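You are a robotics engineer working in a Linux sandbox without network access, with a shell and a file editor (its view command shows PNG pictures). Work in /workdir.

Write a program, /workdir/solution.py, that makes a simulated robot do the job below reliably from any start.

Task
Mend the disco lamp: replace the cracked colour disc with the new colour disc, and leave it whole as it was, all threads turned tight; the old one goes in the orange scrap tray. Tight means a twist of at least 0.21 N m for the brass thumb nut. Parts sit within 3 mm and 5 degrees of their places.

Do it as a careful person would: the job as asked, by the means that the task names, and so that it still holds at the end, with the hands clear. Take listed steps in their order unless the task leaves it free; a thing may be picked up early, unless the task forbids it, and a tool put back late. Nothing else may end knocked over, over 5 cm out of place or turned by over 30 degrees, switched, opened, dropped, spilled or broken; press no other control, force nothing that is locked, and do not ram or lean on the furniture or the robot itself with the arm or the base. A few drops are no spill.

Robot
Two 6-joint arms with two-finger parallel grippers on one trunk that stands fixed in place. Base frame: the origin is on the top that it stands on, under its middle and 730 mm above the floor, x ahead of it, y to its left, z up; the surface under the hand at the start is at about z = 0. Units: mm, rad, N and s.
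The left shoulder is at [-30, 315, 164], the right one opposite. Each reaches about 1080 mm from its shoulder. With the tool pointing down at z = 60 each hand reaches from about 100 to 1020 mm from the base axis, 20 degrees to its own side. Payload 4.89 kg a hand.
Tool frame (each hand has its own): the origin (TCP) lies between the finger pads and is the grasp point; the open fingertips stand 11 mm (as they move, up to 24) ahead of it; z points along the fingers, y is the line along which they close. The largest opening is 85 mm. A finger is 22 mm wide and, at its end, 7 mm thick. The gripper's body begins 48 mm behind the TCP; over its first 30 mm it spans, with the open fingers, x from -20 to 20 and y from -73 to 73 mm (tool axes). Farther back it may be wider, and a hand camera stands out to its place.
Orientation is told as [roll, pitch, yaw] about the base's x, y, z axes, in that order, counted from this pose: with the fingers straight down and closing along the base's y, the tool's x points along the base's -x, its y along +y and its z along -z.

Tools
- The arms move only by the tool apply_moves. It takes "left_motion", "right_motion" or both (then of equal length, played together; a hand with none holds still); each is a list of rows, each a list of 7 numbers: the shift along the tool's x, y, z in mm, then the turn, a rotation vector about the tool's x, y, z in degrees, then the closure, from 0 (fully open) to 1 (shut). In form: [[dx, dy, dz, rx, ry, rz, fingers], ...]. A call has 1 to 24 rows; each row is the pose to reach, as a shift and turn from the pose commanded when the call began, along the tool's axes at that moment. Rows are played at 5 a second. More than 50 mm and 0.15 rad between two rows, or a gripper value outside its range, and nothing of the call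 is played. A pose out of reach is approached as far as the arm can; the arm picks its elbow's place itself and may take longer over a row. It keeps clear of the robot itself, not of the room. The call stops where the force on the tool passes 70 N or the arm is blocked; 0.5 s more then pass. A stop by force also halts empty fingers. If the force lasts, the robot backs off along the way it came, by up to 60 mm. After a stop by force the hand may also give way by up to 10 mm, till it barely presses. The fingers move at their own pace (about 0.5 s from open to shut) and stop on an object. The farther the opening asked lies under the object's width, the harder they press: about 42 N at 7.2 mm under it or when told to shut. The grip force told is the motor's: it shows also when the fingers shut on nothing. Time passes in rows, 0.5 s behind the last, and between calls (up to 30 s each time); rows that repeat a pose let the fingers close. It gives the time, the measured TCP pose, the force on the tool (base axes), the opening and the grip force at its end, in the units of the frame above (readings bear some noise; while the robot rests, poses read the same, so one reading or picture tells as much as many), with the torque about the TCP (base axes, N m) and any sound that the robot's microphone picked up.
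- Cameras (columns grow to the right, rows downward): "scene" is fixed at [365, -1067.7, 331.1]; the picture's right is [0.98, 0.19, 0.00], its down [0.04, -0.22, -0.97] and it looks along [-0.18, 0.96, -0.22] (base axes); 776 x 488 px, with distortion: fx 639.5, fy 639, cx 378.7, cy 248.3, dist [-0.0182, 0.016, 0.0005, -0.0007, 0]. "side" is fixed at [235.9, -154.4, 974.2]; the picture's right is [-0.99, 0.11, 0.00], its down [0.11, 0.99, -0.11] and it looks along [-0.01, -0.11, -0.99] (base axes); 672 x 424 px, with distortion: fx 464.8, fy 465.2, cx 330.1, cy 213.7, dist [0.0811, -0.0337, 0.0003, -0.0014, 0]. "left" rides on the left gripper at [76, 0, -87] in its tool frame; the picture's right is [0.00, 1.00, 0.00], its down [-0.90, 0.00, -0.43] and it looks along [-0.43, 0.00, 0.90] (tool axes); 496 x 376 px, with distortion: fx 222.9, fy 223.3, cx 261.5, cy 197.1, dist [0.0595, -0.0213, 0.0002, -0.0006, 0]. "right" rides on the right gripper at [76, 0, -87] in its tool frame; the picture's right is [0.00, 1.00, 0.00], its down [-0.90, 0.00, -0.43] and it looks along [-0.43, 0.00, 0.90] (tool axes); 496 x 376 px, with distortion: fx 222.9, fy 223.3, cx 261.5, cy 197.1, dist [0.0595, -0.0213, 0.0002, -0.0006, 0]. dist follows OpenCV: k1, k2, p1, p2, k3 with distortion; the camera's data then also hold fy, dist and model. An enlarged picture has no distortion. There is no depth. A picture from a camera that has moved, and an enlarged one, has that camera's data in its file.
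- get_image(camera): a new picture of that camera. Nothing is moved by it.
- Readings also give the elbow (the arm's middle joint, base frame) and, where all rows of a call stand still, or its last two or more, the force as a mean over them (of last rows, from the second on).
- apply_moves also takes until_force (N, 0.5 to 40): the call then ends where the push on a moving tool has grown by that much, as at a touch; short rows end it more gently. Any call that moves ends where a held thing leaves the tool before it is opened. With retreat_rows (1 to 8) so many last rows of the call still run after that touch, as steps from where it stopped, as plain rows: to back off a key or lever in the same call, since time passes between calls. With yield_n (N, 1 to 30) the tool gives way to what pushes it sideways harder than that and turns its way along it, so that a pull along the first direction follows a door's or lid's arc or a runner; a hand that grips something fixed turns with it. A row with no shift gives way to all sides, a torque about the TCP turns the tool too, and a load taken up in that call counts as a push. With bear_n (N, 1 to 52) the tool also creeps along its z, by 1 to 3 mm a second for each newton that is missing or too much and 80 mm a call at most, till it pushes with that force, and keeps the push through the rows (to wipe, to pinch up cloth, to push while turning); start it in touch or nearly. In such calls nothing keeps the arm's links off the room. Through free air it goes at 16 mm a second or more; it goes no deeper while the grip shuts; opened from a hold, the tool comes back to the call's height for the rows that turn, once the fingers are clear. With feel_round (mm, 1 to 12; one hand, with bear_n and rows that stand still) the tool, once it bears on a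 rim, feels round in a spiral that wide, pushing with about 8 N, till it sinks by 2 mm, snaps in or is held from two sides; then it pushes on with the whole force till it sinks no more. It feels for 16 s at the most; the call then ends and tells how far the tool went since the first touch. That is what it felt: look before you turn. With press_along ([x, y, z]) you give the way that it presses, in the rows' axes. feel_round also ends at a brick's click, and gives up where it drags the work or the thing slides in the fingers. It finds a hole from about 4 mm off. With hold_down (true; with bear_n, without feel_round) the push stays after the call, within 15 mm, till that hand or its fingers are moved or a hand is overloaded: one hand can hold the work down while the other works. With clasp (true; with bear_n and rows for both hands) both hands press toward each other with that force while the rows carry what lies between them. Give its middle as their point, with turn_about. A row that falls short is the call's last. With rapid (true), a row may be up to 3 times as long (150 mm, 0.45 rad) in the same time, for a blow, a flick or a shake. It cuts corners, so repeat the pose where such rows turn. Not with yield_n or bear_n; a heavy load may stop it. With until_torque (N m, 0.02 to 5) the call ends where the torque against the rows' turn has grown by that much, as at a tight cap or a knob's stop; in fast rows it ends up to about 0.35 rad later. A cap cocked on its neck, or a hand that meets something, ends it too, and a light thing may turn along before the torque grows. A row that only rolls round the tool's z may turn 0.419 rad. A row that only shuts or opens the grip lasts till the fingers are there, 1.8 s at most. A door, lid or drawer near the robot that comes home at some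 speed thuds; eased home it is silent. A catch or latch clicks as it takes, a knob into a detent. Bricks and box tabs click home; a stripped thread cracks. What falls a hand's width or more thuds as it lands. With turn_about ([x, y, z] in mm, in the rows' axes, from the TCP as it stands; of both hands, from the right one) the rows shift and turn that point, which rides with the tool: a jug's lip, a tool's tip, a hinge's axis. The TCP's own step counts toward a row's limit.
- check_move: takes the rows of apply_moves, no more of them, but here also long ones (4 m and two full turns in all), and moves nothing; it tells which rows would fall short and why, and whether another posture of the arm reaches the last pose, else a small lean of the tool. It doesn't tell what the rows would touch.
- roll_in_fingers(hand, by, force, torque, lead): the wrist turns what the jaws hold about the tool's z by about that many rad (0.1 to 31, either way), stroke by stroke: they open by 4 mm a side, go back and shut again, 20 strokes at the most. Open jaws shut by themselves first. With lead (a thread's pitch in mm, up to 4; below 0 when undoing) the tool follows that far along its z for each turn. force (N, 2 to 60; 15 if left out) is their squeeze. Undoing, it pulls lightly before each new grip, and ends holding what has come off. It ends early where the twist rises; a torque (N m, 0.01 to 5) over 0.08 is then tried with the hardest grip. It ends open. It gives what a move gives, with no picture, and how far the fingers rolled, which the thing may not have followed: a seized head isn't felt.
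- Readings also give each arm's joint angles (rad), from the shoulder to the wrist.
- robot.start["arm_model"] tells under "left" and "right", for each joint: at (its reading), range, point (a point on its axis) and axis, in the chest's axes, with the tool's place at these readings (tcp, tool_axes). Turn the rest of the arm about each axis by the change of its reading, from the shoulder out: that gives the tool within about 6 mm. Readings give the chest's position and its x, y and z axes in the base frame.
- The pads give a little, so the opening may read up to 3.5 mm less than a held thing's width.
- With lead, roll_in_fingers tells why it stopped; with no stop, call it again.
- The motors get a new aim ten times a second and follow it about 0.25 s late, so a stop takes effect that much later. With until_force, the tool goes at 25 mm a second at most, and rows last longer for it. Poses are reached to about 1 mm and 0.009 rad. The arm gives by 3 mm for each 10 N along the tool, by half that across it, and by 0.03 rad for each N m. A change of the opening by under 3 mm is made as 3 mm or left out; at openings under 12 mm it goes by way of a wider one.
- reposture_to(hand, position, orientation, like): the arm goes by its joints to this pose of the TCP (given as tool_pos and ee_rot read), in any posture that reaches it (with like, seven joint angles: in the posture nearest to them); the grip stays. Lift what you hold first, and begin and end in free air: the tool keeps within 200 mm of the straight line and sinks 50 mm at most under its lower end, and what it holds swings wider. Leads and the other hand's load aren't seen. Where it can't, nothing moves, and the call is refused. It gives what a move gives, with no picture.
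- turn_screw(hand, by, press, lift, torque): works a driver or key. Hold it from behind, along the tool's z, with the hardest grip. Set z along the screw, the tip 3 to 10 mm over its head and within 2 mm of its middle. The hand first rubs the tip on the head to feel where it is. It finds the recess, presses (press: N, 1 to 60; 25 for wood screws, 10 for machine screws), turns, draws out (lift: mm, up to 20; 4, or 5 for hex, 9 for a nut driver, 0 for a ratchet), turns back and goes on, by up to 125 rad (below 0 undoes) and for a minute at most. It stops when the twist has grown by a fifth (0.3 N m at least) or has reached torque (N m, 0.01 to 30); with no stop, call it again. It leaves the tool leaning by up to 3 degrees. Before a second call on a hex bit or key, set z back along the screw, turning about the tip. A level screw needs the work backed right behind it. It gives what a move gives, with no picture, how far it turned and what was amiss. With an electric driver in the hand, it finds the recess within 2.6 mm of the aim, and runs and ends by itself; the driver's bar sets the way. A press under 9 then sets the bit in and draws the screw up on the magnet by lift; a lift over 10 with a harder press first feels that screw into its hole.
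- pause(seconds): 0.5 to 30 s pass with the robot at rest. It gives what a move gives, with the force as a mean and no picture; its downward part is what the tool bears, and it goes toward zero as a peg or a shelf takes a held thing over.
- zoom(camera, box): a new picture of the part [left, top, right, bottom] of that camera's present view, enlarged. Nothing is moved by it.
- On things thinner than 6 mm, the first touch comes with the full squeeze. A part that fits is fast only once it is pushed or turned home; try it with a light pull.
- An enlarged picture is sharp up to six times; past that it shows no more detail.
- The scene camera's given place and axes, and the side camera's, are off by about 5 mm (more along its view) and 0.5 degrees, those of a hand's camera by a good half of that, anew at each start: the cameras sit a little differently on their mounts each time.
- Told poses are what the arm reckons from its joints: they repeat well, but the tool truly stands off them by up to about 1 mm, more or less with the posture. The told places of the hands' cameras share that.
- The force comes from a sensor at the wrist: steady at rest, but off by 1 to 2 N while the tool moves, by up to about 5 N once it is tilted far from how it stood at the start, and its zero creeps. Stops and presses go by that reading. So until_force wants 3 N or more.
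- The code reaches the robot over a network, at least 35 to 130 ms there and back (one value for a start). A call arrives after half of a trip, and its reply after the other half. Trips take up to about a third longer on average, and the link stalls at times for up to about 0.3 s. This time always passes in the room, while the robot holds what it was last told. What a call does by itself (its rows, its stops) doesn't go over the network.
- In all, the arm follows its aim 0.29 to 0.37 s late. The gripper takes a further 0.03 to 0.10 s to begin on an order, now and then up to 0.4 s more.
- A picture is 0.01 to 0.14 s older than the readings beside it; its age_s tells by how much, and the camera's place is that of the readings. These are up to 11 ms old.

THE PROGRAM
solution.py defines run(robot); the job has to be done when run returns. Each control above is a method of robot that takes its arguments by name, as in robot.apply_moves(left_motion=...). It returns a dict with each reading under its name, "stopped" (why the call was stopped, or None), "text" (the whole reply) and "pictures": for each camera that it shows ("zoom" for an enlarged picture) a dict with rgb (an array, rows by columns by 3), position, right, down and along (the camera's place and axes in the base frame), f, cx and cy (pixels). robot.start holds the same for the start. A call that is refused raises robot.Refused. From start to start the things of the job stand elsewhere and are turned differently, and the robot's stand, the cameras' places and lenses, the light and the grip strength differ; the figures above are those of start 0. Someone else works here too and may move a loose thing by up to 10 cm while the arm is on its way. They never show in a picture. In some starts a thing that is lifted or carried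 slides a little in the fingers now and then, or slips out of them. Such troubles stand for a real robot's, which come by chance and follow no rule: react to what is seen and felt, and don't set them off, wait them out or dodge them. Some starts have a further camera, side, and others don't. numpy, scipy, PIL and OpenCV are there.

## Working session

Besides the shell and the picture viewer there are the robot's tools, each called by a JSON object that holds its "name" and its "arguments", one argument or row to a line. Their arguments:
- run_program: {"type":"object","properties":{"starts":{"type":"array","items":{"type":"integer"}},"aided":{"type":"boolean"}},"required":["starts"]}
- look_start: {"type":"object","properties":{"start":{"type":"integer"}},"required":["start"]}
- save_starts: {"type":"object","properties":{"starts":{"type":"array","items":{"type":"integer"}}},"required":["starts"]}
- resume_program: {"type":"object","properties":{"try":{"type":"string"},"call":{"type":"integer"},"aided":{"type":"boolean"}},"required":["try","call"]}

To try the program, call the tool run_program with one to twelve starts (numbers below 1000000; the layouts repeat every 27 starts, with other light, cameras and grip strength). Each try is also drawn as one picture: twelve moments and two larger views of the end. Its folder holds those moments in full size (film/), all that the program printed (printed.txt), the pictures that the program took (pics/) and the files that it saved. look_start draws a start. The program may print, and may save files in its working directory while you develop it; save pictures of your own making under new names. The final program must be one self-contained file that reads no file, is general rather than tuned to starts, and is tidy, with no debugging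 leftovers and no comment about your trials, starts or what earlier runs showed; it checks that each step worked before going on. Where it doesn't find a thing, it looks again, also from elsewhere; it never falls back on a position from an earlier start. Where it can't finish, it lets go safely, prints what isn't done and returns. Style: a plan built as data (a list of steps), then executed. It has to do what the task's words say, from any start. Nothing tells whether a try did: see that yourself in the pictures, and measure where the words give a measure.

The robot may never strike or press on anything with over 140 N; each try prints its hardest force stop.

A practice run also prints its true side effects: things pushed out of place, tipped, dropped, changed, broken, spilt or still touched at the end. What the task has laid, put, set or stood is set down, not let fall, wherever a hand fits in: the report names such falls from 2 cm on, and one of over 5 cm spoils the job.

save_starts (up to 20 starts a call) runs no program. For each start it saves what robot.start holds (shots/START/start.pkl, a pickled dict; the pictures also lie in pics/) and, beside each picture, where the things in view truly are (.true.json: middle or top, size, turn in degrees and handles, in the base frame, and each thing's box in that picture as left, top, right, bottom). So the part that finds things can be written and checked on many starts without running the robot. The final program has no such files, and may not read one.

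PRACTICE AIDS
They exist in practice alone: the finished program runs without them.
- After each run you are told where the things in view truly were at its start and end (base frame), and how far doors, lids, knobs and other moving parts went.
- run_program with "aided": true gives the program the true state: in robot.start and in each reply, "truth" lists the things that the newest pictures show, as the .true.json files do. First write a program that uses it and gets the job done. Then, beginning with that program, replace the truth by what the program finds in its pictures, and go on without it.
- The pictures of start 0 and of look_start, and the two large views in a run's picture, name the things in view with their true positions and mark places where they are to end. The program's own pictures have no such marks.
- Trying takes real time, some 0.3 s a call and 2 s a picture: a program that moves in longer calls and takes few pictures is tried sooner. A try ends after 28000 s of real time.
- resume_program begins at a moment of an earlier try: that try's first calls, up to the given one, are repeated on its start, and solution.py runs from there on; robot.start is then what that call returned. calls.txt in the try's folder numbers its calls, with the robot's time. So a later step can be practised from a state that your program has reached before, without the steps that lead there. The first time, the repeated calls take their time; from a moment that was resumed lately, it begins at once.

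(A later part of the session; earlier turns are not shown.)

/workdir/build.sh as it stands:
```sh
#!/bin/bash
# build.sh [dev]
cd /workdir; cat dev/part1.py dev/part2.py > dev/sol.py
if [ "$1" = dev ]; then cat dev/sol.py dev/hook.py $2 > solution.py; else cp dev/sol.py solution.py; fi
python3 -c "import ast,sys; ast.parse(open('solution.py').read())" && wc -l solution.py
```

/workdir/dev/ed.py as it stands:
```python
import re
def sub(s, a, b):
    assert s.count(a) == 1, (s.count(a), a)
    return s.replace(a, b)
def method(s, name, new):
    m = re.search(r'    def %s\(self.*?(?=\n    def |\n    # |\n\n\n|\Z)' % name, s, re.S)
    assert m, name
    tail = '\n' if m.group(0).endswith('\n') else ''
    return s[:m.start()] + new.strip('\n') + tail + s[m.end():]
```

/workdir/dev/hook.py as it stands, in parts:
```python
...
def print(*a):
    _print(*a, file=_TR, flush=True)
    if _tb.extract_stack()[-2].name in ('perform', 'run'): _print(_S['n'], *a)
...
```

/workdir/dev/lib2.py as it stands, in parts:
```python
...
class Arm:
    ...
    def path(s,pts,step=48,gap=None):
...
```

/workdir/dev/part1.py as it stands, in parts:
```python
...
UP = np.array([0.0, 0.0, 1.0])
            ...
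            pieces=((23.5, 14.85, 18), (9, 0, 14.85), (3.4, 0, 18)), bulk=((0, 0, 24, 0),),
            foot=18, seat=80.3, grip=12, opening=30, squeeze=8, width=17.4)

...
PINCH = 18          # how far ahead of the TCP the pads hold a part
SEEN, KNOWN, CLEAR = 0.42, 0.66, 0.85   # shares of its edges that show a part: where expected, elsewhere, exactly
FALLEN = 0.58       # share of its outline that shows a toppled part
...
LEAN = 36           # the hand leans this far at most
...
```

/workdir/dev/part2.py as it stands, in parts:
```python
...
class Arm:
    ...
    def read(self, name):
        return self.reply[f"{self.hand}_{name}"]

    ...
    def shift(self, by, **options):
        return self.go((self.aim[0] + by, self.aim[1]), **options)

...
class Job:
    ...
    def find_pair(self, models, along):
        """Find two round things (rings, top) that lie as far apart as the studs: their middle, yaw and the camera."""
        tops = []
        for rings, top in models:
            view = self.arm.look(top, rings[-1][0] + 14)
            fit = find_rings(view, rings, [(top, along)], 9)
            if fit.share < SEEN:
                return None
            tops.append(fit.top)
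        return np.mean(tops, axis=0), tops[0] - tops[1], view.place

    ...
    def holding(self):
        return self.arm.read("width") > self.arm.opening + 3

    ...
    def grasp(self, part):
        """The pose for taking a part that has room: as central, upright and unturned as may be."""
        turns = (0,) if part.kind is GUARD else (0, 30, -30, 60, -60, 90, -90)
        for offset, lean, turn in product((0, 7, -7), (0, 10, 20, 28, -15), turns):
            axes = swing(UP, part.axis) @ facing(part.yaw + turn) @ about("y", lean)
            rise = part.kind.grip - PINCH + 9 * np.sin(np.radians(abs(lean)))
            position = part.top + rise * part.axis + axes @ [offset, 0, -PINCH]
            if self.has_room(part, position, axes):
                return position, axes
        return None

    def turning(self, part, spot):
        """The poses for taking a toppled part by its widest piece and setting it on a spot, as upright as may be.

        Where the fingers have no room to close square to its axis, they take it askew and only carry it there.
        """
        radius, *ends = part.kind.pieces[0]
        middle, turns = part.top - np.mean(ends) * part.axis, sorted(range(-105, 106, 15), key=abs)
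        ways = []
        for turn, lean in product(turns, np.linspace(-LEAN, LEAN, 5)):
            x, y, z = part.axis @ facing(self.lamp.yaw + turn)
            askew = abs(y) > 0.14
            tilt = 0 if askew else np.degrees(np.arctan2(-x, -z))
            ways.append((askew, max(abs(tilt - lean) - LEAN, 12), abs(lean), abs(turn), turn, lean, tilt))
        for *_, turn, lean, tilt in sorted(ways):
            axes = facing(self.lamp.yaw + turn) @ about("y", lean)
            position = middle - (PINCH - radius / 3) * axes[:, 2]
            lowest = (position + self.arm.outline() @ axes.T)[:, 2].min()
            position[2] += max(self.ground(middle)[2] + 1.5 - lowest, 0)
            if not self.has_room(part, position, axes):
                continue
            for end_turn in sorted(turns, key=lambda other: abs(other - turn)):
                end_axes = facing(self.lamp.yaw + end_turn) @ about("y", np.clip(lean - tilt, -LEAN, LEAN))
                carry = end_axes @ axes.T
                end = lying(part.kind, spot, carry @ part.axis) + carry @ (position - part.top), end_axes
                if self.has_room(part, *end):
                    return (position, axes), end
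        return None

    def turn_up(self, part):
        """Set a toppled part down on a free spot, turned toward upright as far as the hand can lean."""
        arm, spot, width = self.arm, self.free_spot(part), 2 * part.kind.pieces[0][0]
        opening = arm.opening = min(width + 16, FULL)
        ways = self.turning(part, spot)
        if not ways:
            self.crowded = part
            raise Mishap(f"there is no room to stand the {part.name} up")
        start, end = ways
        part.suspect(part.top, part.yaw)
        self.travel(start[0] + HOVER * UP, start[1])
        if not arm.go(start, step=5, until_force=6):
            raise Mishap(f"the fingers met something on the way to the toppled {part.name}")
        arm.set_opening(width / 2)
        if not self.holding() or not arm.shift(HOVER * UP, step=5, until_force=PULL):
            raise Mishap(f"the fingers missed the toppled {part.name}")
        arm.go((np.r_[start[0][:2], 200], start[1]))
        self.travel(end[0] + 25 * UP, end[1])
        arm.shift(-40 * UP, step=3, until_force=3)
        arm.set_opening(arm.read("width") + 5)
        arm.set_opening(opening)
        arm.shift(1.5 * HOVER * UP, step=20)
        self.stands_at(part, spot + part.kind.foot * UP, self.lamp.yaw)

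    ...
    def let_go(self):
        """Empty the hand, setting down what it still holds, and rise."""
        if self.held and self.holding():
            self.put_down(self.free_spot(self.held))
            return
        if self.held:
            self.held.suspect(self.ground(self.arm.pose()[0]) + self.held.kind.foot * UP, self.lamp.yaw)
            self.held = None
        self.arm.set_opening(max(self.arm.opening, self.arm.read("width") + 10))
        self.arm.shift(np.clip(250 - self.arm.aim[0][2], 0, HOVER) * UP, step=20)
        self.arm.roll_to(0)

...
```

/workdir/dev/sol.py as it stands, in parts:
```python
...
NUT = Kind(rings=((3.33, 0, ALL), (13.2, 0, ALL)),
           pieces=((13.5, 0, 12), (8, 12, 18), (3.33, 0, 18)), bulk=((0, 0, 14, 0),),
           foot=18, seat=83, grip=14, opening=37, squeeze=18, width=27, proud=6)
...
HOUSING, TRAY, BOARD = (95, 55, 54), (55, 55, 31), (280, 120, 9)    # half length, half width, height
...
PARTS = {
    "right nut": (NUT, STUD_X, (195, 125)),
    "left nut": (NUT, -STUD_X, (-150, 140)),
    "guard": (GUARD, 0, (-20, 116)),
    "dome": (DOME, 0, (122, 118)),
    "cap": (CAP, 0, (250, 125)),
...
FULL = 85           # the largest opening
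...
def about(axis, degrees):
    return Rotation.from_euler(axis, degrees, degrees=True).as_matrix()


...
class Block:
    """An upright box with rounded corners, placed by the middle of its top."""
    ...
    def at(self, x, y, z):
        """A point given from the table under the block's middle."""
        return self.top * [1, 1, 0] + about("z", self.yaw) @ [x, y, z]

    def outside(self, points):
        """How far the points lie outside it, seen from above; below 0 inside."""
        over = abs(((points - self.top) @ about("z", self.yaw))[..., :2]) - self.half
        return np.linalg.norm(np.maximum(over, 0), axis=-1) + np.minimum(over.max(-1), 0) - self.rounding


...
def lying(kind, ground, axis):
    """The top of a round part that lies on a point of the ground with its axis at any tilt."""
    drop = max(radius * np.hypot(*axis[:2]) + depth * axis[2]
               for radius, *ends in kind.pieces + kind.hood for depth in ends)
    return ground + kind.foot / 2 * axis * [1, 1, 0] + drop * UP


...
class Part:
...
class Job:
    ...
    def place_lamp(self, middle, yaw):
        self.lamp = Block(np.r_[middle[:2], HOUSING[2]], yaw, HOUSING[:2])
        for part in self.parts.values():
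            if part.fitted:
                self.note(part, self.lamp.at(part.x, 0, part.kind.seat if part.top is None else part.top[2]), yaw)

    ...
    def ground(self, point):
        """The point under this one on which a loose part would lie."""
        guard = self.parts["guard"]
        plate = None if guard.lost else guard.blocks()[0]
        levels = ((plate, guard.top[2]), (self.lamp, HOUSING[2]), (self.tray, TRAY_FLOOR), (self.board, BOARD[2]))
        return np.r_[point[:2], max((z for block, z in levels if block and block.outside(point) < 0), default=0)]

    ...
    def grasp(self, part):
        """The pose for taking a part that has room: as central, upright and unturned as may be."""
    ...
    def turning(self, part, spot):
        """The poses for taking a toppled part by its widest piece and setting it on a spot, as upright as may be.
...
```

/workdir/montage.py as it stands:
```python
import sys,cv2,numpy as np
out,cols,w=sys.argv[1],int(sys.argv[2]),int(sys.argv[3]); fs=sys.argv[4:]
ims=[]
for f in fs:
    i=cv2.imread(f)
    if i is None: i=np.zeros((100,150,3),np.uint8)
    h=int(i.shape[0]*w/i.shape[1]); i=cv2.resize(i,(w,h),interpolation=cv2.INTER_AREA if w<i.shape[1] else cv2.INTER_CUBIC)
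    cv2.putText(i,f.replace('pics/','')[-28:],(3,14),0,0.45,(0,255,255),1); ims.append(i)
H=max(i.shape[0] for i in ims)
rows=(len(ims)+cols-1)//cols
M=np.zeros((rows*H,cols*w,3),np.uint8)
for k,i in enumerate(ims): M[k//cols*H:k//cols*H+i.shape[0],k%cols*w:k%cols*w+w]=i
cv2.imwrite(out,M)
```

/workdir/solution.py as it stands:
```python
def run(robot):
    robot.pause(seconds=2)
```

```bash
cd /workdir; cat > dev/e13.py <<'E'
import sys; sys.path.insert(0,'dev')
from ed import *
s=open('dev/part1.py').read()
s=sub(s,"opening=30, squeeze=8, width=17.4)","opening=30, squeeze=8, width=17.4)     # the squeeze spares the spindle")
open('dev/part1.py','w').write(s)
s=open('dev/part2.py').read()
s=sub(s,'''                self.held = None
                self.arm.shift(-self.arm.aim[0][2] * UP, step=5, until_force=4)
''','''                if self.held and self.holding():
                    self.held = None
                    self.arm.shift(-self.arm.aim[0][2] * UP, step=5, until_force=4)
''')
s=sub(s,"as the studs: their middle, yaw and the camera.","as the studs: their middle, span and the camera.")
open('dev/part2.py','w').write(s)
E
python3 dev/e13.py; ./build.sh; awk 'length>120{print FILENAME": "FNR" "length}' solution.py; python3 - <<'E'
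import ast,re
src=open('/workdir/solution.py').read(); t=ast.parse(src)
names=set()
for n in ast.walk(t):
    if isinstance(n,(ast.FunctionDef,ast.ClassDef)): names.add(n.name)
    if isinstance(n,ast.Name) and isinstance(n.ctx,ast.Store): names.add(n.id)
    if isinstance(n,ast.Attribute) and isinstance(n.ctx,ast.Store): names.add(n.attr)
    if isinstance(n,ast.alias): names.add(n.asname or n.name)
print('used once:',[n for n in names if len(re.findall(r'\b%s\b'%n,src))<2])
for f in ast.walk(t):
    if isinstance(f,ast.FunctionDef):
        st={n.id for n in ast.walk(f) if isinstance(n,ast.Name) and isinstance(n.ctx,ast.Store)}|{a.arg for a in f.args.args}
        ld={n.id for n in ast.walk(f) if isinstance(n,ast.Name) and isinstance(n.ctx,ast.Load)}
        u=st-ld-{'_','self'}
        if u: print(f.name,u)
E
grep -n "truth\|open(\|pickle\|print" solution.py; cp dev/part1.py dev/part1_v4.py; cp dev/part2.py dev/part2_v4.py
```

```text
1234 solution.py
used once: ['run']
1223:                print(f"{action} {' '.join(names)}: {mishap}")
1232:            print("Not done:", "; ".join(" ".join(step).replace("_", " ") for step in PLAN[index:]))
1234:    print("The lamp is mended.")
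```

{"name": "run_program", "arguments": {
  "starts": [93,94,95,96,97,108,109,110,111,112,113,115],
  "aided": false
}}

```text
start 93: the program ran to its end; ended at 816 s after 458 calls; force stops 0; side effects: none; picture: runs/035_start93/film.png
truly, at the start (base frame, mm): new colour disc middle [166.0, -81.0, 18.0], turned -153.0 degrees; prism dome middle [262.0, -262.0, 85.0], turned -45.0 degrees; purple dome guard middle [262.0, -262.0, 100.0], turned -45.0 degrees; red spindle cap middle [262.0, -262.0, 89.0], turned -45.0 degrees; brass thumb nut middle [214.0, -214.0, 74.0], turned -45.0 degrees; brass thumb nut middle [310.0, -310.0, 74.0], turned -45.0 degrees; cracked colour disc middle [262.0, -262.0, 71.0], turned -45.0 degrees; disco scrap top [407.0, -414.0, 13.0], turned -45.0 degrees; disco lamp leaflet middle [440.0, 8.0, 133.0], turned -45.0 degrees; orange scrap tray middle [407.0, -414.0, 20.0], turned -45.0 degrees; disco lamp housing middle [262.0, -262.0, 50.0], turned -45.0 degrees; disco lamp board middle [297.0, -226.0, 15.0], turned -45.0 degrees
truly, at the end (base frame, mm): new colour disc middle [261.0, -263.0, 71.0], turned -154.0 degrees; prism dome middle [261.0, -264.0, 85.0], turned -45.0 degrees; purple dome guard middle [262.0, -264.0, 100.0], turned -45.0 degrees; red spindle cap middle [261.0, -263.0, 89.0], turned -43.0 degrees; brass thumb nut middle [213.0, -215.0, 74.0], turned -125.0 degrees; brass thumb nut middle [310.0, -311.0, 74.0], turned -82.0 degrees; cracked colour disc middle [410.0, -417.0, 22.0], turned -43.0 degrees; disco scrap top [408.0, -414.0, 13.0], turned -45.0 degrees; disco lamp housing middle [261.0, -263.0, 50.0], turned -45.0 degrees; disco lamp board middle [298.0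, -226.0, 15.0], turned -45.0 degrees; disco lamp leaflet middle [440.0, 8.0, 133.0], turned -45.0 degrees; orange scrap tray middle [408.0, -414.0, 20.0], turned -45.0 degrees
The lamp is mended.

start 94: the program ran to its end; ended at 844 s after 519 calls; force stops 0; side effects: none; picture: runs/035_start94/film.png
truly, at the start (base frame, mm): new colour disc middle [115.0, -155.0, 22.0], turned 135.0 degrees; prism dome middle [262.0, -262.0, 85.0], turned -45.0 degrees; purple dome guard middle [262.0, -262.0, 100.0], turned -45.0 degrees; red spindle cap middle [262.0, -262.0, 89.0], turned -45.0 degrees; brass thumb nut middle [214.0, -214.0, 74.0], turned -45.0 degrees; brass thumb nut middle [310.0, -310.0, 74.0], turned -45.0 degrees; cracked colour disc middle [262.0, -262.0, 71.0], turned -45.0 degrees; disco scrap top [407.0, -414.0, 13.0], turned -45.0 degrees; disco lamp leaflet middle [459.0, -11.0, 133.0], turned -38.0 degrees; orange scrap tray middle [407.0, -414.0, 20.0], turned -45.0 degrees; disco lamp board middle [297.0, -226.0, 15.0], turned -45.0 degrees; disco lamp housing middle [262.0, -262.0, 50.0], turned -45.0 degrees
truly, at the end (base frame, mm): new colour disc middle [263.0, -260.0, 71.0], turned 113.0 degrees; prism dome middle [263.0, -261.0, 85.0], turned -45.0 degrees; purple dome guard middle [263.0, -261.0, 100.0], turned -45.0 degrees; red spindle cap middle [263.0, -261.0, 89.0], turned -45.0 degrees; brass thumb nut middle [215.0, -213.0, 74.0], turned 141.0 degrees; brass thumb nut middle [311.0, -309.0, 74.0], turned -74.0 degrees; cracked colour disc middle [408.0, -414.0, 22.0], turned -45.0 degrees; disco scrap top [408.0, -413.0, 13.0], turned -45.0 degrees; disco lamp housing middle [263.0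, -261.0, 50.0], turned -45.0 degrees; disco lamp board middle [299.0, -225.0, 15.0], turned -45.0 degrees; disco lamp leaflet middle [459.0, -11.0, 133.0], turned -38.0 degrees; orange scrap tray middle [408.0, -413.0, 20.0], turned -45.0 degrees
fit new disc: the fingers missed the new disc
The lamp is mended.

start 95: the program ran to its end; ended at 813 s after 453 calls; force stops 0; side effects: none; picture: runs/035_start95/film.png
truly, at the start (base frame, mm): new colour disc middle [215.0, -78.0, 18.0], turned 46.0 degrees; prism dome middle [262.0, -262.0, 85.0], turned -45.0 degrees; purple dome guard middle [262.0, -262.0, 100.0], turned -45.0 degrees; red spindle cap middle [262.0, -262.0, 89.0], turned -45.0 degrees; brass thumb nut middle [214.0, -214.0, 74.0], turned -45.0 degrees; brass thumb nut middle [310.0, -310.0, 74.0], turned -45.0 degrees; cracked colour disc middle [262.0, -262.0, 71.0], turned -45.0 degrees; disco scrap top [407.0, -414.0, 13.0], turned -45.0 degrees; disco lamp leaflet middle [430.0, 11.0, 133.0], turned -39.0 degrees; disco lamp board middle [297.0, -226.0, 15.0], turned -45.0 degrees; disco lamp housing middle [262.0, -262.0, 50.0], turned -45.0 degrees; orange scrap tray middle [407.0, -414.0, 20.0], turned -45.0 degrees
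truly, at the end (base frame, mm): new colour disc middle [262.0, -261.0, 71.0], turned 46.0 degrees; prism dome middle [262.0, -261.0, 85.0], turned -46.0 degrees; purple dome guard middle [261.0, -261.0, 100.0], turned -45.0 degrees; red spindle cap middle [261.0, -261.0, 89.0], turned -47.0 degrees; brass thumb nut middle [213.0, -213.0, 74.0], turned -122.0 degrees; brass thumb nut middle [309.0, -309.0, 74.0], turned -94.0 degrees; cracked colour disc middle [406.0, -415.0, 22.0], turned -45.0 degrees; disco scrap top [407.0, -413.0, 13.0], turned -45.0 degrees; disco lamp housing middle [261.0, -261.0, 50.0], turned -45.0 degrees; disco lamp board middle [298.0, -225.0, 15.0], turned -45.0 degrees; disco lamp leaflet middle [430.0, 11.0, 133.0], turned -39.0 degrees; orange scrap tray middle [407.0, -413.0, 20.0], turned -45.0 degrees
The lamp is mended.

start 96: the program ran to its end; ended at 527 s after 322 calls; force stops 0; side effects: none; picture: runs/035_start96/film.png
truly, at the start (base frame, mm): new colour disc middle [289.0, 286.0, 18.0], turned -34.0 degrees; prism dome middle [250.0, 80.0, 85.0], turned -90.0 degrees; purple dome guard middle [250.0, 80.0, 100.0], turned -90.0 degrees; red spindle cap middle [250.0, 80.0, 89.0], turned -90.0 degrees; brass thumb nut middle [250.0, 148.0, 74.0], turned -90.0 degrees; brass thumb nut middle [250.0, 12.0, 74.0], turned -90.0 degrees; cracked colour disc middle [250.0, 80.0, 71.0], turned -90.0 degrees; disco scrap top [245.0, -130.0, 13.0], turned -90.0 degrees; disco lamp leaflet middle [585.0, 147.0, 133.0], turned -81.0 degrees; disco lamp housing middle [250.0, 80.0, 50.0], turned -90.0 degrees; disco lamp board middle [300.0, 80.0, 15.0], turned -90.0 degrees; orange scrap tray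 middle [245.0, -130.0, 20.0], turned -90.0 degrees
truly, at the end (base frame, mm): new colour disc middle [289.0, 286.0, 18.0], turned -34.0 degrees; prism dome middle [250.0, 80.0, 85.0], turned -90.0 degrees; purple dome guard middle [250.0, 80.0, 100.0], turned -90.0 degrees; red spindle cap middle [250.0, 80.0, 89.0], turned -90.0 degrees; brass thumb nut middle [250.0, 148.0, 74.0], turned -90.0 degrees; brass thumb nut middle [258.0, 32.0, 78.0], turned -13.0 degrees; cracked colour disc middle [250.0, 80.0, 71.0], turned -90.0 degrees; disco scrap top [245.0, -130.0, 13.0], turned -90.0 degrees; disco lamp housing middle [250.0, 80.0, 50.0], turned -90.0 degrees; disco lamp board middle [300.0, 80.0, 15.0], turned -90.0 degrees; orange scrap tray middle [245.0, -130.0, 20.0], turned -90.0 degrees; disco lamp leaflet middle [585.0, 147.0, 133.0], turned -81.0 degrees
unscrew right nut: stopped in row 7 (left hand): the held thing left the tool; the commanded pose is now the measured one
unscrew right nut: there is no room to stand the right nut up
unscrew right nut: there is no room to stand the right nut up
unscrew right nut: there is no room to stand the right nut up
unscrew right nut: there is no room to stand the right nut up
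unscrew right nut: there is no room to stand the right nut up
Not done: unscrew right nut; set aside right nut; unscrew left nut; set aside left nut; set aside guard; set aside dome; set aside cap; scrap cracked disc; fit new disc; fit cap; fit dome; fit guard; fit left nut; tighten left nut; fit right nut; tighten right nut; check scrap cracked disc; inspect

start 97: the program ran to its end; ended at 851 s after 468 calls; force stops 0; side effects: none; picture: runs/035_start97/film.png
truly, at the start (base frame, mm): new colour disc middle [141.0, -111.0, 22.0], turned 65.0 degrees; prism dome middle [262.0, -262.0, 85.0], turned -45.0 degrees; purple dome guard middle [262.0, -262.0, 100.0], turned -45.0 degrees; red spindle cap middle [262.0, -262.0, 89.0], turned -45.0 degrees; brass thumb nut middle [214.0, -214.0, 74.0], turned -45.0 degrees; brass thumb nut middle [310.0, -310.0, 74.0], turned -45.0 degrees; cracked colour disc middle [262.0, -262.0, 71.0], turned -45.0 degrees; disco scrap top [407.0, -414.0, 13.0], turned -45.0 degrees; disco lamp leaflet middle [457.0, -28.0, 133.0], turned -40.0 degrees; disco lamp housing middle [262.0, -262.0, 50.0], turned -45.0 degrees; orange scrap tray middle [407.0, -414.0, 20.0], turned -45.0 degrees; disco lamp board middle [297.0, -226.0, 15.0], turned -45.0 degrees
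truly, at the end (base frame, mm): new colour disc middle [262.0, -260.0, 71.0], turned 66.0 degrees; prism dome middle [261.0, -261.0, 85.0], turned -46.0 degrees; purple dome guard middle [262.0, -261.0, 100.0], turned -45.0 degrees; red spindle cap middle [261.0, -261.0, 89.0], turned -64.0 degrees; brass thumb nut middle [213.0, -213.0, 74.0], turned -112.0 degrees; brass thumb nut middle [309.0, -309.0, 74.0], turned -82.0 degrees; cracked colour disc middle [406.0, -414.0, 22.0], turned -45.0 degrees; disco scrap top [407.0, -413.0, 13.0], turned -45.0 degrees; disco lamp housing middle [261.0, -261.0, 50.0], turned -45.0 degrees; disco lamp board middle [297.0, -225.0, 15.0], turned -45.0 degrees; disco lamp leaflet middle [457.0, -28.0, 133.0], turned -40.0 degrees; orange scrap tray middle [407.0, -413.0, 20.0], turned -45.0 degrees
fit cap: the fingers missed the cap
The lamp is mended.

start 108: the program ran to its end; ended at 1067 s after 612 calls; force stops 0; side effects: none; picture: runs/035_start108/film.png
truly, at the start (base frame, mm): new colour disc middle [115.0, -168.0, 18.0], turned 166.0 degrees; prism dome middle [262.0, -262.0, 85.0], turned -45.0 degrees; purple dome guard middle [262.0, -262.0, 100.0], turned -45.0 degrees; red spindle cap middle [262.0, -262.0, 89.0], turned -45.0 degrees; brass thumb nut middle [214.0, -214.0, 74.0], turned -45.0 degrees; brass thumb nut middle [310.0, -310.0, 74.0], turned -45.0 degrees; cracked colour disc middle [262.0, -262.0, 71.0], turned -45.0 degrees; disco scrap top [407.0, -414.0, 13.0], turned -45.0 degrees; disco lamp leaflet middle [461.0, -15.0, 133.0], turned -42.0 degrees; orange scrap tray middle [407.0, -414.0, 20.0], turned -45.0 degrees; disco lamp board middle [297.0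, -226.0, 15.0], turned -45.0 degrees; disco lamp housing middle [262.0, -262.0, 50.0], turned -45.0 degrees
truly, at the end (base frame, mm): new colour disc middle [262.0, -262.0, 71.0], turned 165.0 degrees; prism dome middle [262.0, -261.0, 85.0], turned -45.0 degrees; purple dome guard middle [262.0, -261.0, 100.0], turned -45.0 degrees; red spindle cap middle [261.0, -261.0, 89.0], turned -45.0 degrees; brass thumb nut middle [213.0, -213.0, 74.0], turned 8.0 degrees; brass thumb nut middle [309.0, -309.0, 74.0], turned -84.0 degrees; cracked colour disc middle [410.0, -415.0, 22.0], turned -45.0 degrees; disco scrap top [407.0, -413.0, 13.0], turned -45.0 degrees; disco lamp housing middle [261.0, -261.0, 50.0], turned -45.0 degrees; disco lamp board middle [297.0, -226.0, 15.0], turned -45.0 degrees; disco lamp leaflet middle [461.0, -15.0, 133.0], turned -42.0 degrees; orange scrap tray middle [407.0, -413.0, 20.0], turned -45.0 degrees
set_aside left nut: stopped in row 6 (right hand): the held thing left the tool; the commanded pose is now the measured one
The lamp is mended.

start 109: the program ran to its end; ended at 886 s after 480 calls; force stops 0; side effects: none; picture: runs/035_start109/film.png
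truly, at the start (base frame, mm): new colour disc middle [182.0, -95.0, 18.0], turned -52.0 degrees; prism dome middle [262.0, -262.0, 85.0], turned -45.0 degrees; purple dome guard middle [262.0, -262.0, 100.0], turned -45.0 degrees; red spindle cap middle [262.0, -262.0, 89.0], turned -45.0 degrees; brass thumb nut middle [214.0, -214.0, 74.0], turned -45.0 degrees; brass thumb nut middle [310.0, -310.0, 74.0], turned -45.0 degrees; cracked colour disc middle [262.0, -262.0, 71.0], turned -45.0 degrees; disco scrap top [407.0, -414.0, 13.0], turned -45.0 degrees; disco lamp leaflet middle [486.0, 4.0, 133.0], turned -53.0 degrees; disco lamp housing middle [262.0, -262.0, 50.0], turned -45.0 degrees; orange scrap tray middle [407.0, -414.0, 20.0], turned -45.0 degrees; disco lamp board middle [297.0, -226.0, 15.0], turned -45.0 degrees
truly, at the end (base frame, mm): new colour disc middle [261.0, -264.0, 71.0], turned -54.0 degrees; prism dome middle [262.0, -263.0, 85.0], turned -51.0 degrees; purple dome guard middle [262.0, -264.0, 100.0], turned -45.0 degrees; red spindle cap middle [261.0, -264.0, 89.0], turned -20.0 degrees; brass thumb nut middle [213.0, -215.0, 74.0], turned -125.0 degrees; brass thumb nut middle [309.0, -312.0, 74.0], turned -83.0 degrees; cracked colour disc middle [410.0, -415.0, 22.0], turned -45.0 degrees; disco scrap top [407.0, -414.0, 13.0], turned -45.0 degrees; disco lamp housing middle [261.0, -264.0, 50.0], turned -45.0 degrees; disco lamp board middle [298.0, -227.0, 15.0], turned -45.0 degrees; disco lamp leaflet middle [486.0, 4.0, 133.0], turned -53.0 degrees; orange scrap tray middle [407.0, -414.0, 20.0], turned -45.0 degrees
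fit left nut: the fingers missed the left nut
The lamp is mended.

start 110: the program ran to its end; ended at 783 s after 437 calls; force stops 0; side effects: none; picture: runs/035_start110/film.png
truly, at the start (base frame, mm): new colour disc middle [156.0, -139.0, 18.0], turned 170.0 degrees; prism dome middle [262.0, -262.0, 85.0], turned -45.0 degrees; purple dome guard middle [262.0, -262.0, 100.0], turned -45.0 degrees; red spindle cap middle [262.0, -262.0, 89.0], turned -45.0 degrees; brass thumb nut middle [214.0, -214.0, 74.0], turned -45.0 degrees; brass thumb nut middle [310.0, -310.0, 74.0], turned -45.0 degrees; cracked colour disc middle [262.0, -262.0, 71.0], turned -45.0 degrees; disco scrap top [407.0, -414.0, 13.0], turned -45.0 degrees; disco lamp leaflet middle [453.0, 1.0, 133.0], turned -44.0 degrees; disco lamp housing middle [262.0, -262.0, 50.0], turned -45.0 degrees; orange scrap tray middle [407.0, -414.0, 20.0], turned -45.0 degrees; disco lamp board middle [297.0, -226.0, 15.0], turned -45.0 degrees
truly, at the end (base frame, mm): new colour disc middle [262.0, -263.0, 71.0], turned 171.0 degrees; prism dome middle [262.0, -263.0, 85.0], turned -45.0 degrees; purple dome guard middle [262.0, -263.0, 100.0], turned -45.0 degrees; red spindle cap middle [262.0, -263.0, 89.0], turned -45.0 degrees; brass thumb nut middle [214.0, -215.0, 74.0], turned -126.0 degrees; brass thumb nut middle [310.0, -311.0, 74.0], turned -72.0 degrees; cracked colour disc middle [410.0, -414.0, 22.0], turned -45.0 degrees; disco scrap top [408.0, -414.0, 13.0], turned -45.0 degrees; disco lamp housing middle [262.0, -263.0, 50.0], turned -45.0 degrees; disco lamp board middle [298.0, -227.0, 15.0], turned -45.0 degrees; disco lamp leaflet middle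 [453.0, 1.0, 133.0], turned -44.0 degrees; orange scrap tray middle [408.0, -414.0, 20.0], turned -45.0 degrees
The lamp is mended.

start 111: the program ran to its end; ended at 885 s after 516 calls; force stops 0; side effects: none; picture: runs/035_start111/film.png
truly, at the start (base frame, mm): new colour disc middle [114.0, -157.0, 22.0], turned 95.0 degrees; prism dome middle [262.0, -262.0, 85.0], turned -45.0 degrees; purple dome guard middle [262.0, -262.0, 100.0], turned -45.0 degrees; red spindle cap middle [262.0, -262.0, 89.0], turned -45.0 degrees; brass thumb nut middle [214.0, -214.0, 74.0], turned -45.0 degrees; brass thumb nut middle [310.0, -310.0, 74.0], turned -45.0 degrees; cracked colour disc middle [262.0, -262.0, 71.0], turned -45.0 degrees; disco scrap top [407.0, -414.0, 13.0], turned -45.0 degrees; disco lamp leaflet middle [477.0, -6.0, 133.0], turned -55.0 degrees; orange scrap tray middle [407.0, -414.0, 20.0], turned -45.0 degrees
truly, at the end (base frame, mm): new colour disc middle [263.0, -260.0, 71.0], turned 95.0 degrees; prism dome middle [263.0, -260.0, 85.0], turned -44.0 degrees; purple dome guard middle [263.0, -260.0, 100.0], turned -45.0 degrees; red spindle cap middle [263.0, -260.0, 89.0], turned -56.0 degrees; brass thumb nut middle [214.0, -212.0, 74.0], turned -137.0 degrees; brass thumb nut middle [311.0, -308.0, 74.0], turned -113.0 degrees; cracked colour disc middle [410.0, -413.0, 22.0], turned -45.0 degrees; disco scrap top [408.0, -413.0, 13.0], turned -45.0 degrees; disco lamp housing middle [263.0, -260.0, 50.0], turned -45.0 degrees; disco lamp board middle [298.0, -225.0, 15.0], turned -45.0 degrees; disco lamp leaflet middle [477.0, -6.0, 133.0], turned -55.0 degrees; orange scrap tray middle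 [408.0, -413.0, 20.0], turned -45.0 degrees
fit cap: the fingers missed the cap
The lamp is mended.

start 112: the program ran to its end; ended at 800 s after 438 calls; force stops 0; side effects: none; picture: runs/035_start112/film.png
truly, at the start (base frame, mm): new colour disc middle [289.0, 271.0, 18.0], turned -71.0 degrees; prism dome middle [250.0, 80.0, 85.0], turned -90.0 degrees; purple dome guard middle [250.0, 80.0, 100.0], turned -90.0 degrees; red spindle cap middle [250.0, 80.0, 89.0], turned -90.0 degrees; brass thumb nut middle [250.0, 148.0, 74.0], turned -90.0 degrees; brass thumb nut middle [250.0, 12.0, 74.0], turned -90.0 degrees; cracked colour disc middle [250.0, 80.0, 71.0], turned -90.0 degrees; disco scrap top [245.0, -130.0, 13.0], turned -90.0 degrees; disco lamp housing middle [250.0, 80.0, 50.0], turned -90.0 degrees; disco lamp board middle [300.0, 80.0, 15.0], turned -90.0 degrees; disco lamp leaflet middle [593.0, 186.0, 133.0], turned -81.0 degrees; orange scrap tray middle [245.0, -130.0, 20.0], turned -90.0 degrees
truly, at the end (base frame, mm): new colour disc middle [250.0, 80.0, 71.0], turned -69.0 degrees; prism dome middle [250.0, 80.0, 85.0], turned -90.0 degrees; purple dome guard middle [250.0, 79.0, 100.0], turned -90.0 degrees; red spindle cap middle [249.0, 80.0, 89.0], turned -91.0 degrees; brass thumb nut middle [249.0, 148.0, 74.0], turned -125.0 degrees; brass thumb nut middle [250.0, 12.0, 74.0], turned -126.0 degrees; cracked colour disc middle [245.0, -134.0, 22.0], turned -91.0 degrees; disco scrap top [245.0, -130.0, 13.0], turned -90.0 degrees; disco lamp housing middle [249.0, 80.0, 50.0], turned -90.0 degrees; disco lamp board middle [301.0, 80.0, 15.0], turned -90.0 degrees; disco lamp leaflet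 middle [593.0, 186.0, 133.0], turned -81.0 degrees; orange scrap tray middle [245.0, -130.0, 20.0], turned -90.0 degrees
The lamp is mended.

start 113: the program ran to its end; ended at 831 s after 445 calls; force stops 0; side effects: none; picture: runs/035_start113/film.png
truly, at the start (base frame, mm): new colour disc middle [122.0, -163.0, 18.0], turned 148.0 degrees; prism dome middle [262.0, -262.0, 85.0], turned -45.0 degrees; purple dome guard middle [262.0, -262.0, 100.0], turned -45.0 degrees; red spindle cap middle [262.0, -262.0, 89.0], turned -45.0 degrees; brass thumb nut middle [214.0, -214.0, 74.0], turned -45.0 degrees; brass thumb nut middle [310.0, -310.0, 74.0], turned -45.0 degrees; cracked colour disc middle [262.0, -262.0, 71.0], turned -45.0 degrees; disco scrap top [407.0, -414.0, 13.0], turned -45.0 degrees; disco lamp leaflet middle [476.0, -12.0, 133.0], turned -51.0 degrees; orange scrap tray middle [407.0, -414.0, 20.0], turned -45.0 degrees; disco lamp board middle [297.0, -226.0, 15.0], turned -45.0 degrees; disco lamp housing middle [262.0, -262.0, 50.0], turned -45.0 degrees
truly, at the end (base frame, mm): new colour disc middle [262.0, -262.0, 71.0], turned 155.0 degrees; prism dome middle [262.0, -262.0, 85.0], turned -45.0 degrees; purple dome guard middle [262.0, -262.0, 100.0], turned -45.0 degrees; red spindle cap middle [261.0, -262.0, 89.0], turned -44.0 degrees; brass thumb nut middle [213.0, -214.0, 74.0], turned -167.0 degrees; brass thumb nut middle [310.0, -310.0, 74.0], turned -67.0 degrees; cracked colour disc middle [407.0, -417.0, 22.0], turned -45.0 degrees; disco scrap top [408.0, -414.0, 13.0], turned -45.0 degrees; disco lamp housing middle [261.0, -262.0, 50.0], turned -45.0 degrees; disco lamp board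 middle [298.0, -226.0, 15.0], turned -45.0 degrees; disco lamp leaflet middle [476.0, -12.0, 133.0], turned -51.0 degrees; orange scrap tray middle [408.0, -414.0, 20.0], turned -45.0 degrees
The lamp is mended.

start 115: the program ran to its end; ended at 798 s after 447 calls; force stops 0; side effects: none; picture: runs/035_start115/film.png
truly, at the start (base frame, mm): new colour disc middle [325.0, 284.0, 18.0], turned -15.0 degrees; prism dome middle [250.0, 80.0, 85.0], turned -90.0 degrees; purple dome guard middle [250.0, 80.0, 100.0], turned -90.0 degrees; red spindle cap middle [250.0, 80.0, 89.0], turned -90.0 degrees; brass thumb nut middle [250.0, 148.0, 74.0], turned -90.0 degrees; brass thumb nut middle [250.0, 12.0, 74.0], turned -90.0 degrees; cracked colour disc middle [250.0, 80.0, 71.0], turned -90.0 degrees; disco scrap top [245.0, -130.0, 13.0], turned -90.0 degrees; disco lamp leaflet middle [601.0, 154.0, 133.0], turned -87.0 degrees; disco lamp board middle [300.0, 80.0, 15.0], turned -90.0 degrees; disco lamp housing middle [250.0, 80.0, 50.0], turned -90.0 degrees; orange scrap tray middle [245.0, -130.0, 20.0], turned -90.0 degrees
truly, at the end (base frame, mm): new colour disc middle [250.0, 81.0, 71.0], turned -20.0 degrees; prism dome middle [251.0, 80.0, 85.0], turned -89.0 degrees; purple dome guard middle [251.0, 80.0, 100.0], turned -90.0 degrees; red spindle cap middle [251.0, 81.0, 89.0], turned -111.0 degrees; brass thumb nut middle [250.0, 149.0, 74.0], turned -134.0 degrees; brass thumb nut middle [251.0, 13.0, 74.0], turned -162.0 degrees; cracked colour disc middle [248.0, -133.0, 22.0], turned -89.0 degrees; disco scrap top [246.0, -130.0, 13.0], turned -90.0 degrees; disco lamp housing middle [251.0, 81.0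, 50.0], turned -90.0 degrees; disco lamp board middle [301.0, 80.0, 15.0], turned -90.0 degrees; disco lamp leaflet middle [601.0, 154.0, 133.0], turned -87.0 degrees; orange scrap tray middle [246.0, -130.0, 20.0], turned -90.0 degrees
The lamp is mended.
```

```bash
cd /workdir; cp solution.py dev/solution_035.py; ls runs/035_start96/pics/*.png | sed 's/.*\///' | tr '\n' ' ' | cut -c1-700; echo; for s in 97 111; do ls runs/035_start$s/pics/*.png | sed 's/.*\///; s/.png//' | awk -F_ '$1>255 && $1<325' | tr '\n' ' '; echo; done; P=runs/035_start96/pics; L=$(ls $P/*zoom.png | tail -12 | head -12); python3 montage.py pics/m1.png 4 400 $L
```

```text
000_left.png 000_right.png 000_scene.png 000_side.png 005_left.png 007_left.png 009_zoom.png 010_zoom.png 013_zoom.png 014_zoom.png 017_zoom.png 018_zoom.png 020_left.png 023_left.png 025_left.png 026_zoom.png 031_zoom.png 036_zoom.png 038_left.png 043_zoom.png 082_left.png 087_zoom.png 089_left.png 090_zoom.png 095_zoom.png 098_zoom.png 103_zoom.png 106_zoom.png 110_zoom.png 113_zoom.png 116_zoom.png 121_zoom.png 124_zoom.png 128_zoom.png 131_zoom.png 136_zoom.png 139_zoom.png 142_zoom.png 145_zoom.png 152_left.png 156_zoom.png 159_left.png 160_zoom.png 164_zoom.png 170_zoom.png 173_zoom.png 177_zoom.png 180_zoom.png 183_zoom.png 186_zoom.png 191_zoom.png 194_zoom.png 197_zoom.png 200_zoom.

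256_zoom 265_right 269_zoom 272_right 273_zoom 277_zoom 281_zoom 288_zoom 289_zoom 291_zoom 306_zoom 308_right 312_zoom 320_zoom 321_zoom 323_zoom 
268_zoom 269_zoom 271_zoom 278_zoom 280_right 284_zoom 294_right 298_zoom 300_right 301_zoom 306_zoom 310_zoom 317_zoom 318_zoom 320_zoom 
```

View /workdir/pics/m1.png

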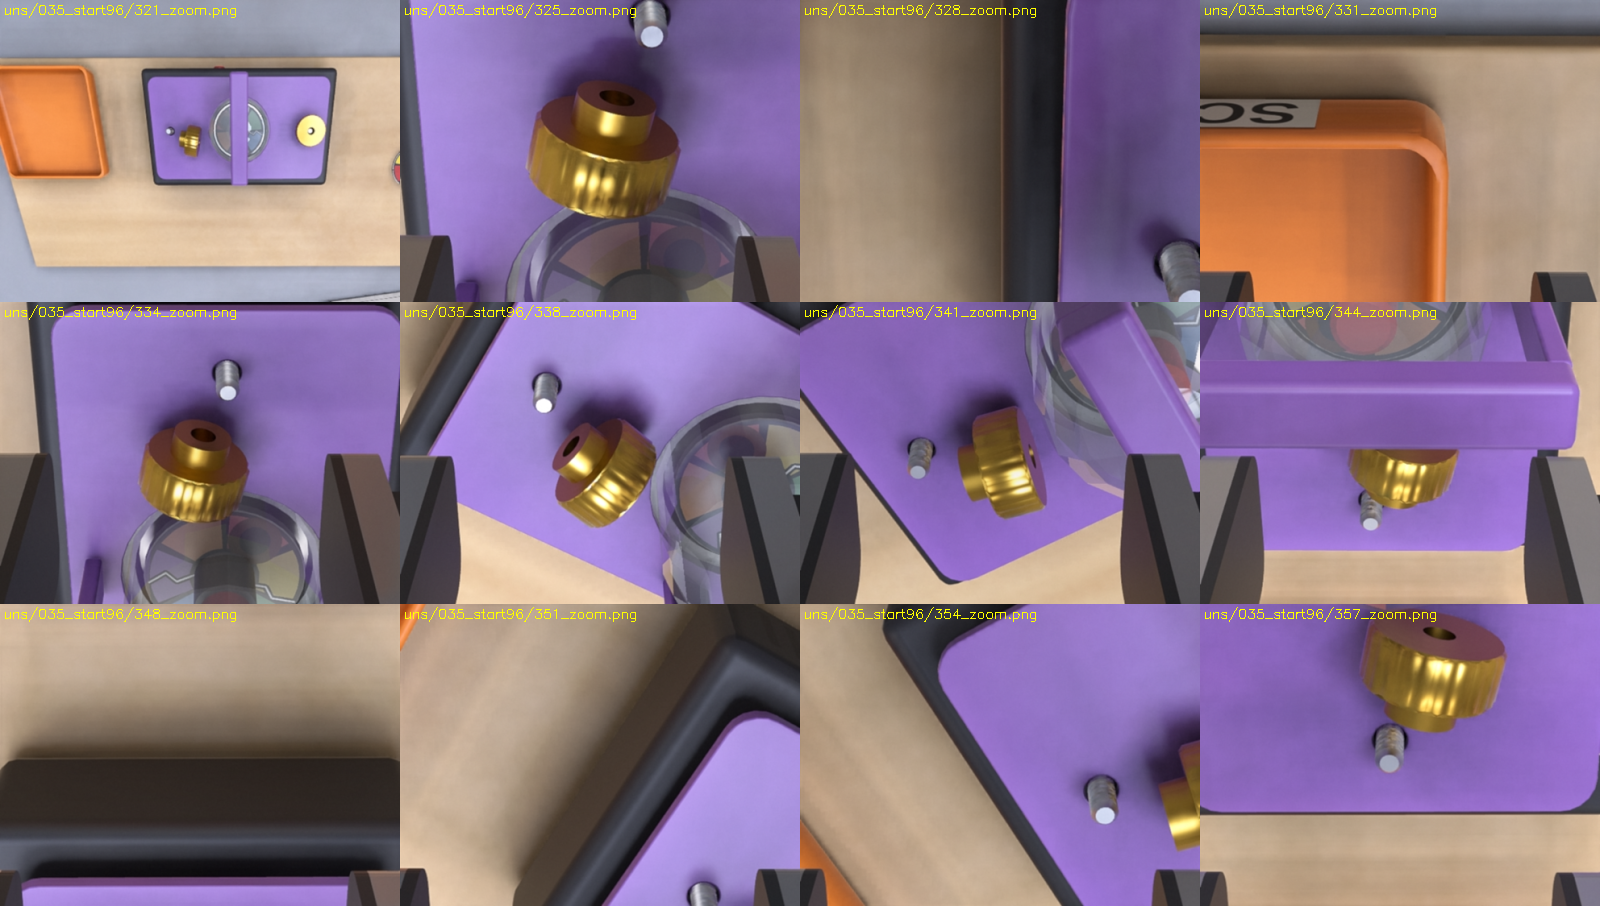

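```bash
cd /workdir; cat > dev/t24.py <<'E'
import sys; sys.path.insert(0,'dev')
from sol import *
from multiprocessing import Pool
class FakeArm(Arm):
    def __init__(s): s.opening=43
    def reaches(s,*p): return True
def job(stage):
    j=Job.__new__(Job); j.parts={n:Part(n,*d,fitted=n!='new disc',lost=n=='new disc') for n,d in PARTS.items()}
    j.arm=FakeArm(); j.held=None; j.tray=j.board=None; j.place_lamp(np.array([250,80,0.]),-90)
    j.tray=Block(j.lamp.at(210,-5,TRAY[2]),-90,TRAY[:2]); j.board=Block(j.lamp.at(0,50,9),-90,BOARD[:2])
    return j
def one(a):
    x,y,h,tilt=a; j=job(0); p=j.parts['right nut']; p.fitted=False
    g=j.ground(j.lamp.at(x,y,0)); axis=about('yz',[tilt,h])@UP
    p.top,p.axis,p.yaw=lying(NUT,g,axis),axis,-90
    if tilt==0: j.arm.opening=37; return j.grasp(p) is not None
    j.arm.opening=min(27+MARGIN,FULL); return j.turning(p,j.lamp.at(195,125,9)) is not None
MARGIN=int(sys.argv[1]) if len(sys.argv)>1 else 16
rng=np.random.default_rng(0); j=job(0); S={'plate':[],'board':[]}
while min(map(len,S.values()))<60:
    x,y=rng.uniform(-20,150),rng.uniform(-90,120); P=j.lamp.at(x,y,0); r=11.5
    if abs(x)<84 and abs(y)<44 and np.hypot(x,y)>28.5+r and np.hypot(x-68,y)>2+r and abs(x)>7+r: k='plate'
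    elif j.lamp.outside(P)>r and j.lamp.outside(P)<45 and j.tray.outside(P)>r and j.board.outside(P)<0: k='board'
    else: continue
    if len(S[k])<60: S[k].append((x,y,rng.uniform(0,360)))
with Pool(2) as Q:
    print('case 96',one((48,8,103,90)),one((47,8,95,90)))
    for k,L in S.items():
        for tilt in (0,90,180):
            r=Q.map(one,[(*a,tilt) for a in L]); print(k,tilt,f'{np.mean(r):.2f}',[(round(a[0]),round(a[1])) for a,o in zip(L,r) if not o][:14],flush=True)
E
OMP_NUM_THREADS=1 timeout 400 python3 dev/t24.py; P=runs/035_start97/pics; Q=runs/035_start111/pics; python3 montage.py pics/m1.png 4 400 $P/256_zoom.png $P/265_right.png $P/269_zoom.png $P/277_zoom.png $Q/284_zoom.png $Q/294_right.png $Q/298_zoom.png $Q/306_zoom.png
```

```text
case 96 False False
plate 0 0.98 [(-19, 40)]
plate 90 0.78 [(24, -39), (29, 33), (45, 0), (33, -33), (42, -2), (42, -21), (30, -32), (44, 9), (24, -38), (-20, 43), (30, -34), (36, -17), (-19, 40)]
plate 180 0.75 [(24, -39), (29, 33), (45, 0), (33, -33), (42, -2), (42, -21), (29, -42), (30, -32), (38, -26), (44, 9), (24, -38), (-20, 43), (30, -34), (36, -17)]
board 0 0.93 [(42, -68), (-19, 72), (30, 71), (10, 67)]
board 90 0.78 [(-6, 85), (42, -68), (109, 14), (109, 18), (-9, 87), (-19, 72), (-8, 92), (35, 77), (30, 71), (108, 2), (10, 67), (55, 72), (110, 39)]
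board 180 0.78 [(-6, 85), (42, -68), (109, 14), (-17, 91), (109, 18), (-9, 87), (-19, 72), (-8, 92), (35, 77), (30, 71), (108, 2), (10, 67), (110, 39)]
```

View /workdir/pics/m1.png

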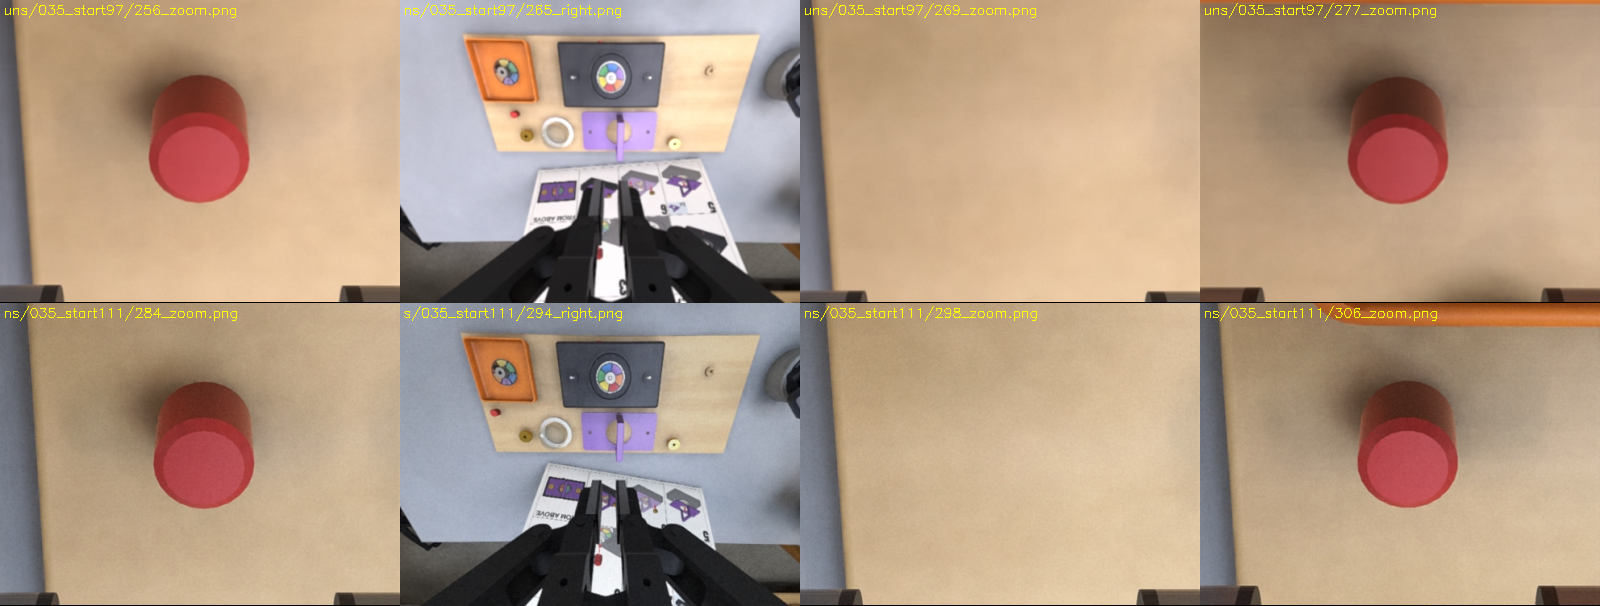

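```bash
cd /workdir; cat > dev/e14.py <<'E'
import sys; sys.path.insert(0,'dev')
from ed import *
s=open('dev/part2.py').read()
s=sub(s,"        for turn, lean in product(turns, np.linspace(-LEAN, LEAN, 5)):","        for turn, lean, offset in product(turns, np.linspace(-LEAN, LEAN, 5), OFFSETS):")
s=sub(s,'''            ways.append((askew, max(abs(tilt - lean) - LEAN, 12), abs(lean), abs(turn), turn, lean, tilt))
        for *_, turn, lean, tilt in sorted(ways):
''','''            rank = askew, abs(offset), max(abs(tilt - lean) - LEAN, 12), abs(lean), abs(turn)
            ways.append((rank, turn, lean, offset, tilt))
        for _, turn, lean, offset, tilt in sorted(ways):
''')
s=sub(s,"position = middle - (PINCH - radius / 3) * axes[:, 2]","position = middle + axes @ [offset, 0, radius / 3 - PINCH]")
s=sub(s,"product((0, 7, -7), (0, 10, 20, 28, -15), turns)","product(OFFSETS, (0, 10, 20, 28, -15), turns)")
s=sub(s,"min(width + 16, FULL)","min(width + 12, FULL)")
open('dev/part2.py','w').write(s)
s=open('dev/part1.py').read()
s=sub(s,"SEEN, KNOWN, CLEAR =","OFFSETS = (0, 4, -4, 8, -8)             # how far off the middle of the pads a part may be taken\nSEEN, KNOWN, CLEAR =")
open('dev/part1.py','w').write(s)
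E
python3 dev/e14.py; ./build.sh dev; time OMP_NUM_THREADS=1 timeout 500 python3 dev/t24.py 12
```

```text
1301 solution.py
case 96 True True
plate 0 0.97 [(36, -17), (-19, 40)]
plate 90 0.98 [(-19, 40)]
plate 180 0.97 [(-20, 43), (-19, 40)]
board 0 0.93 [(42, -68), (-19, 72), (30, 71), (10, 67)]
board 90 0.92 [(-6, 85), (42, -68), (-19, 72), (30, 71), (10, 67)]
board 180 0.90 [(-6, 85), (42, -68), (-9, 87), (-19, 72), (30, 71), (10, 67)]
real	0m55.637s
user	1m39.112s
sys	0m0.134s
```

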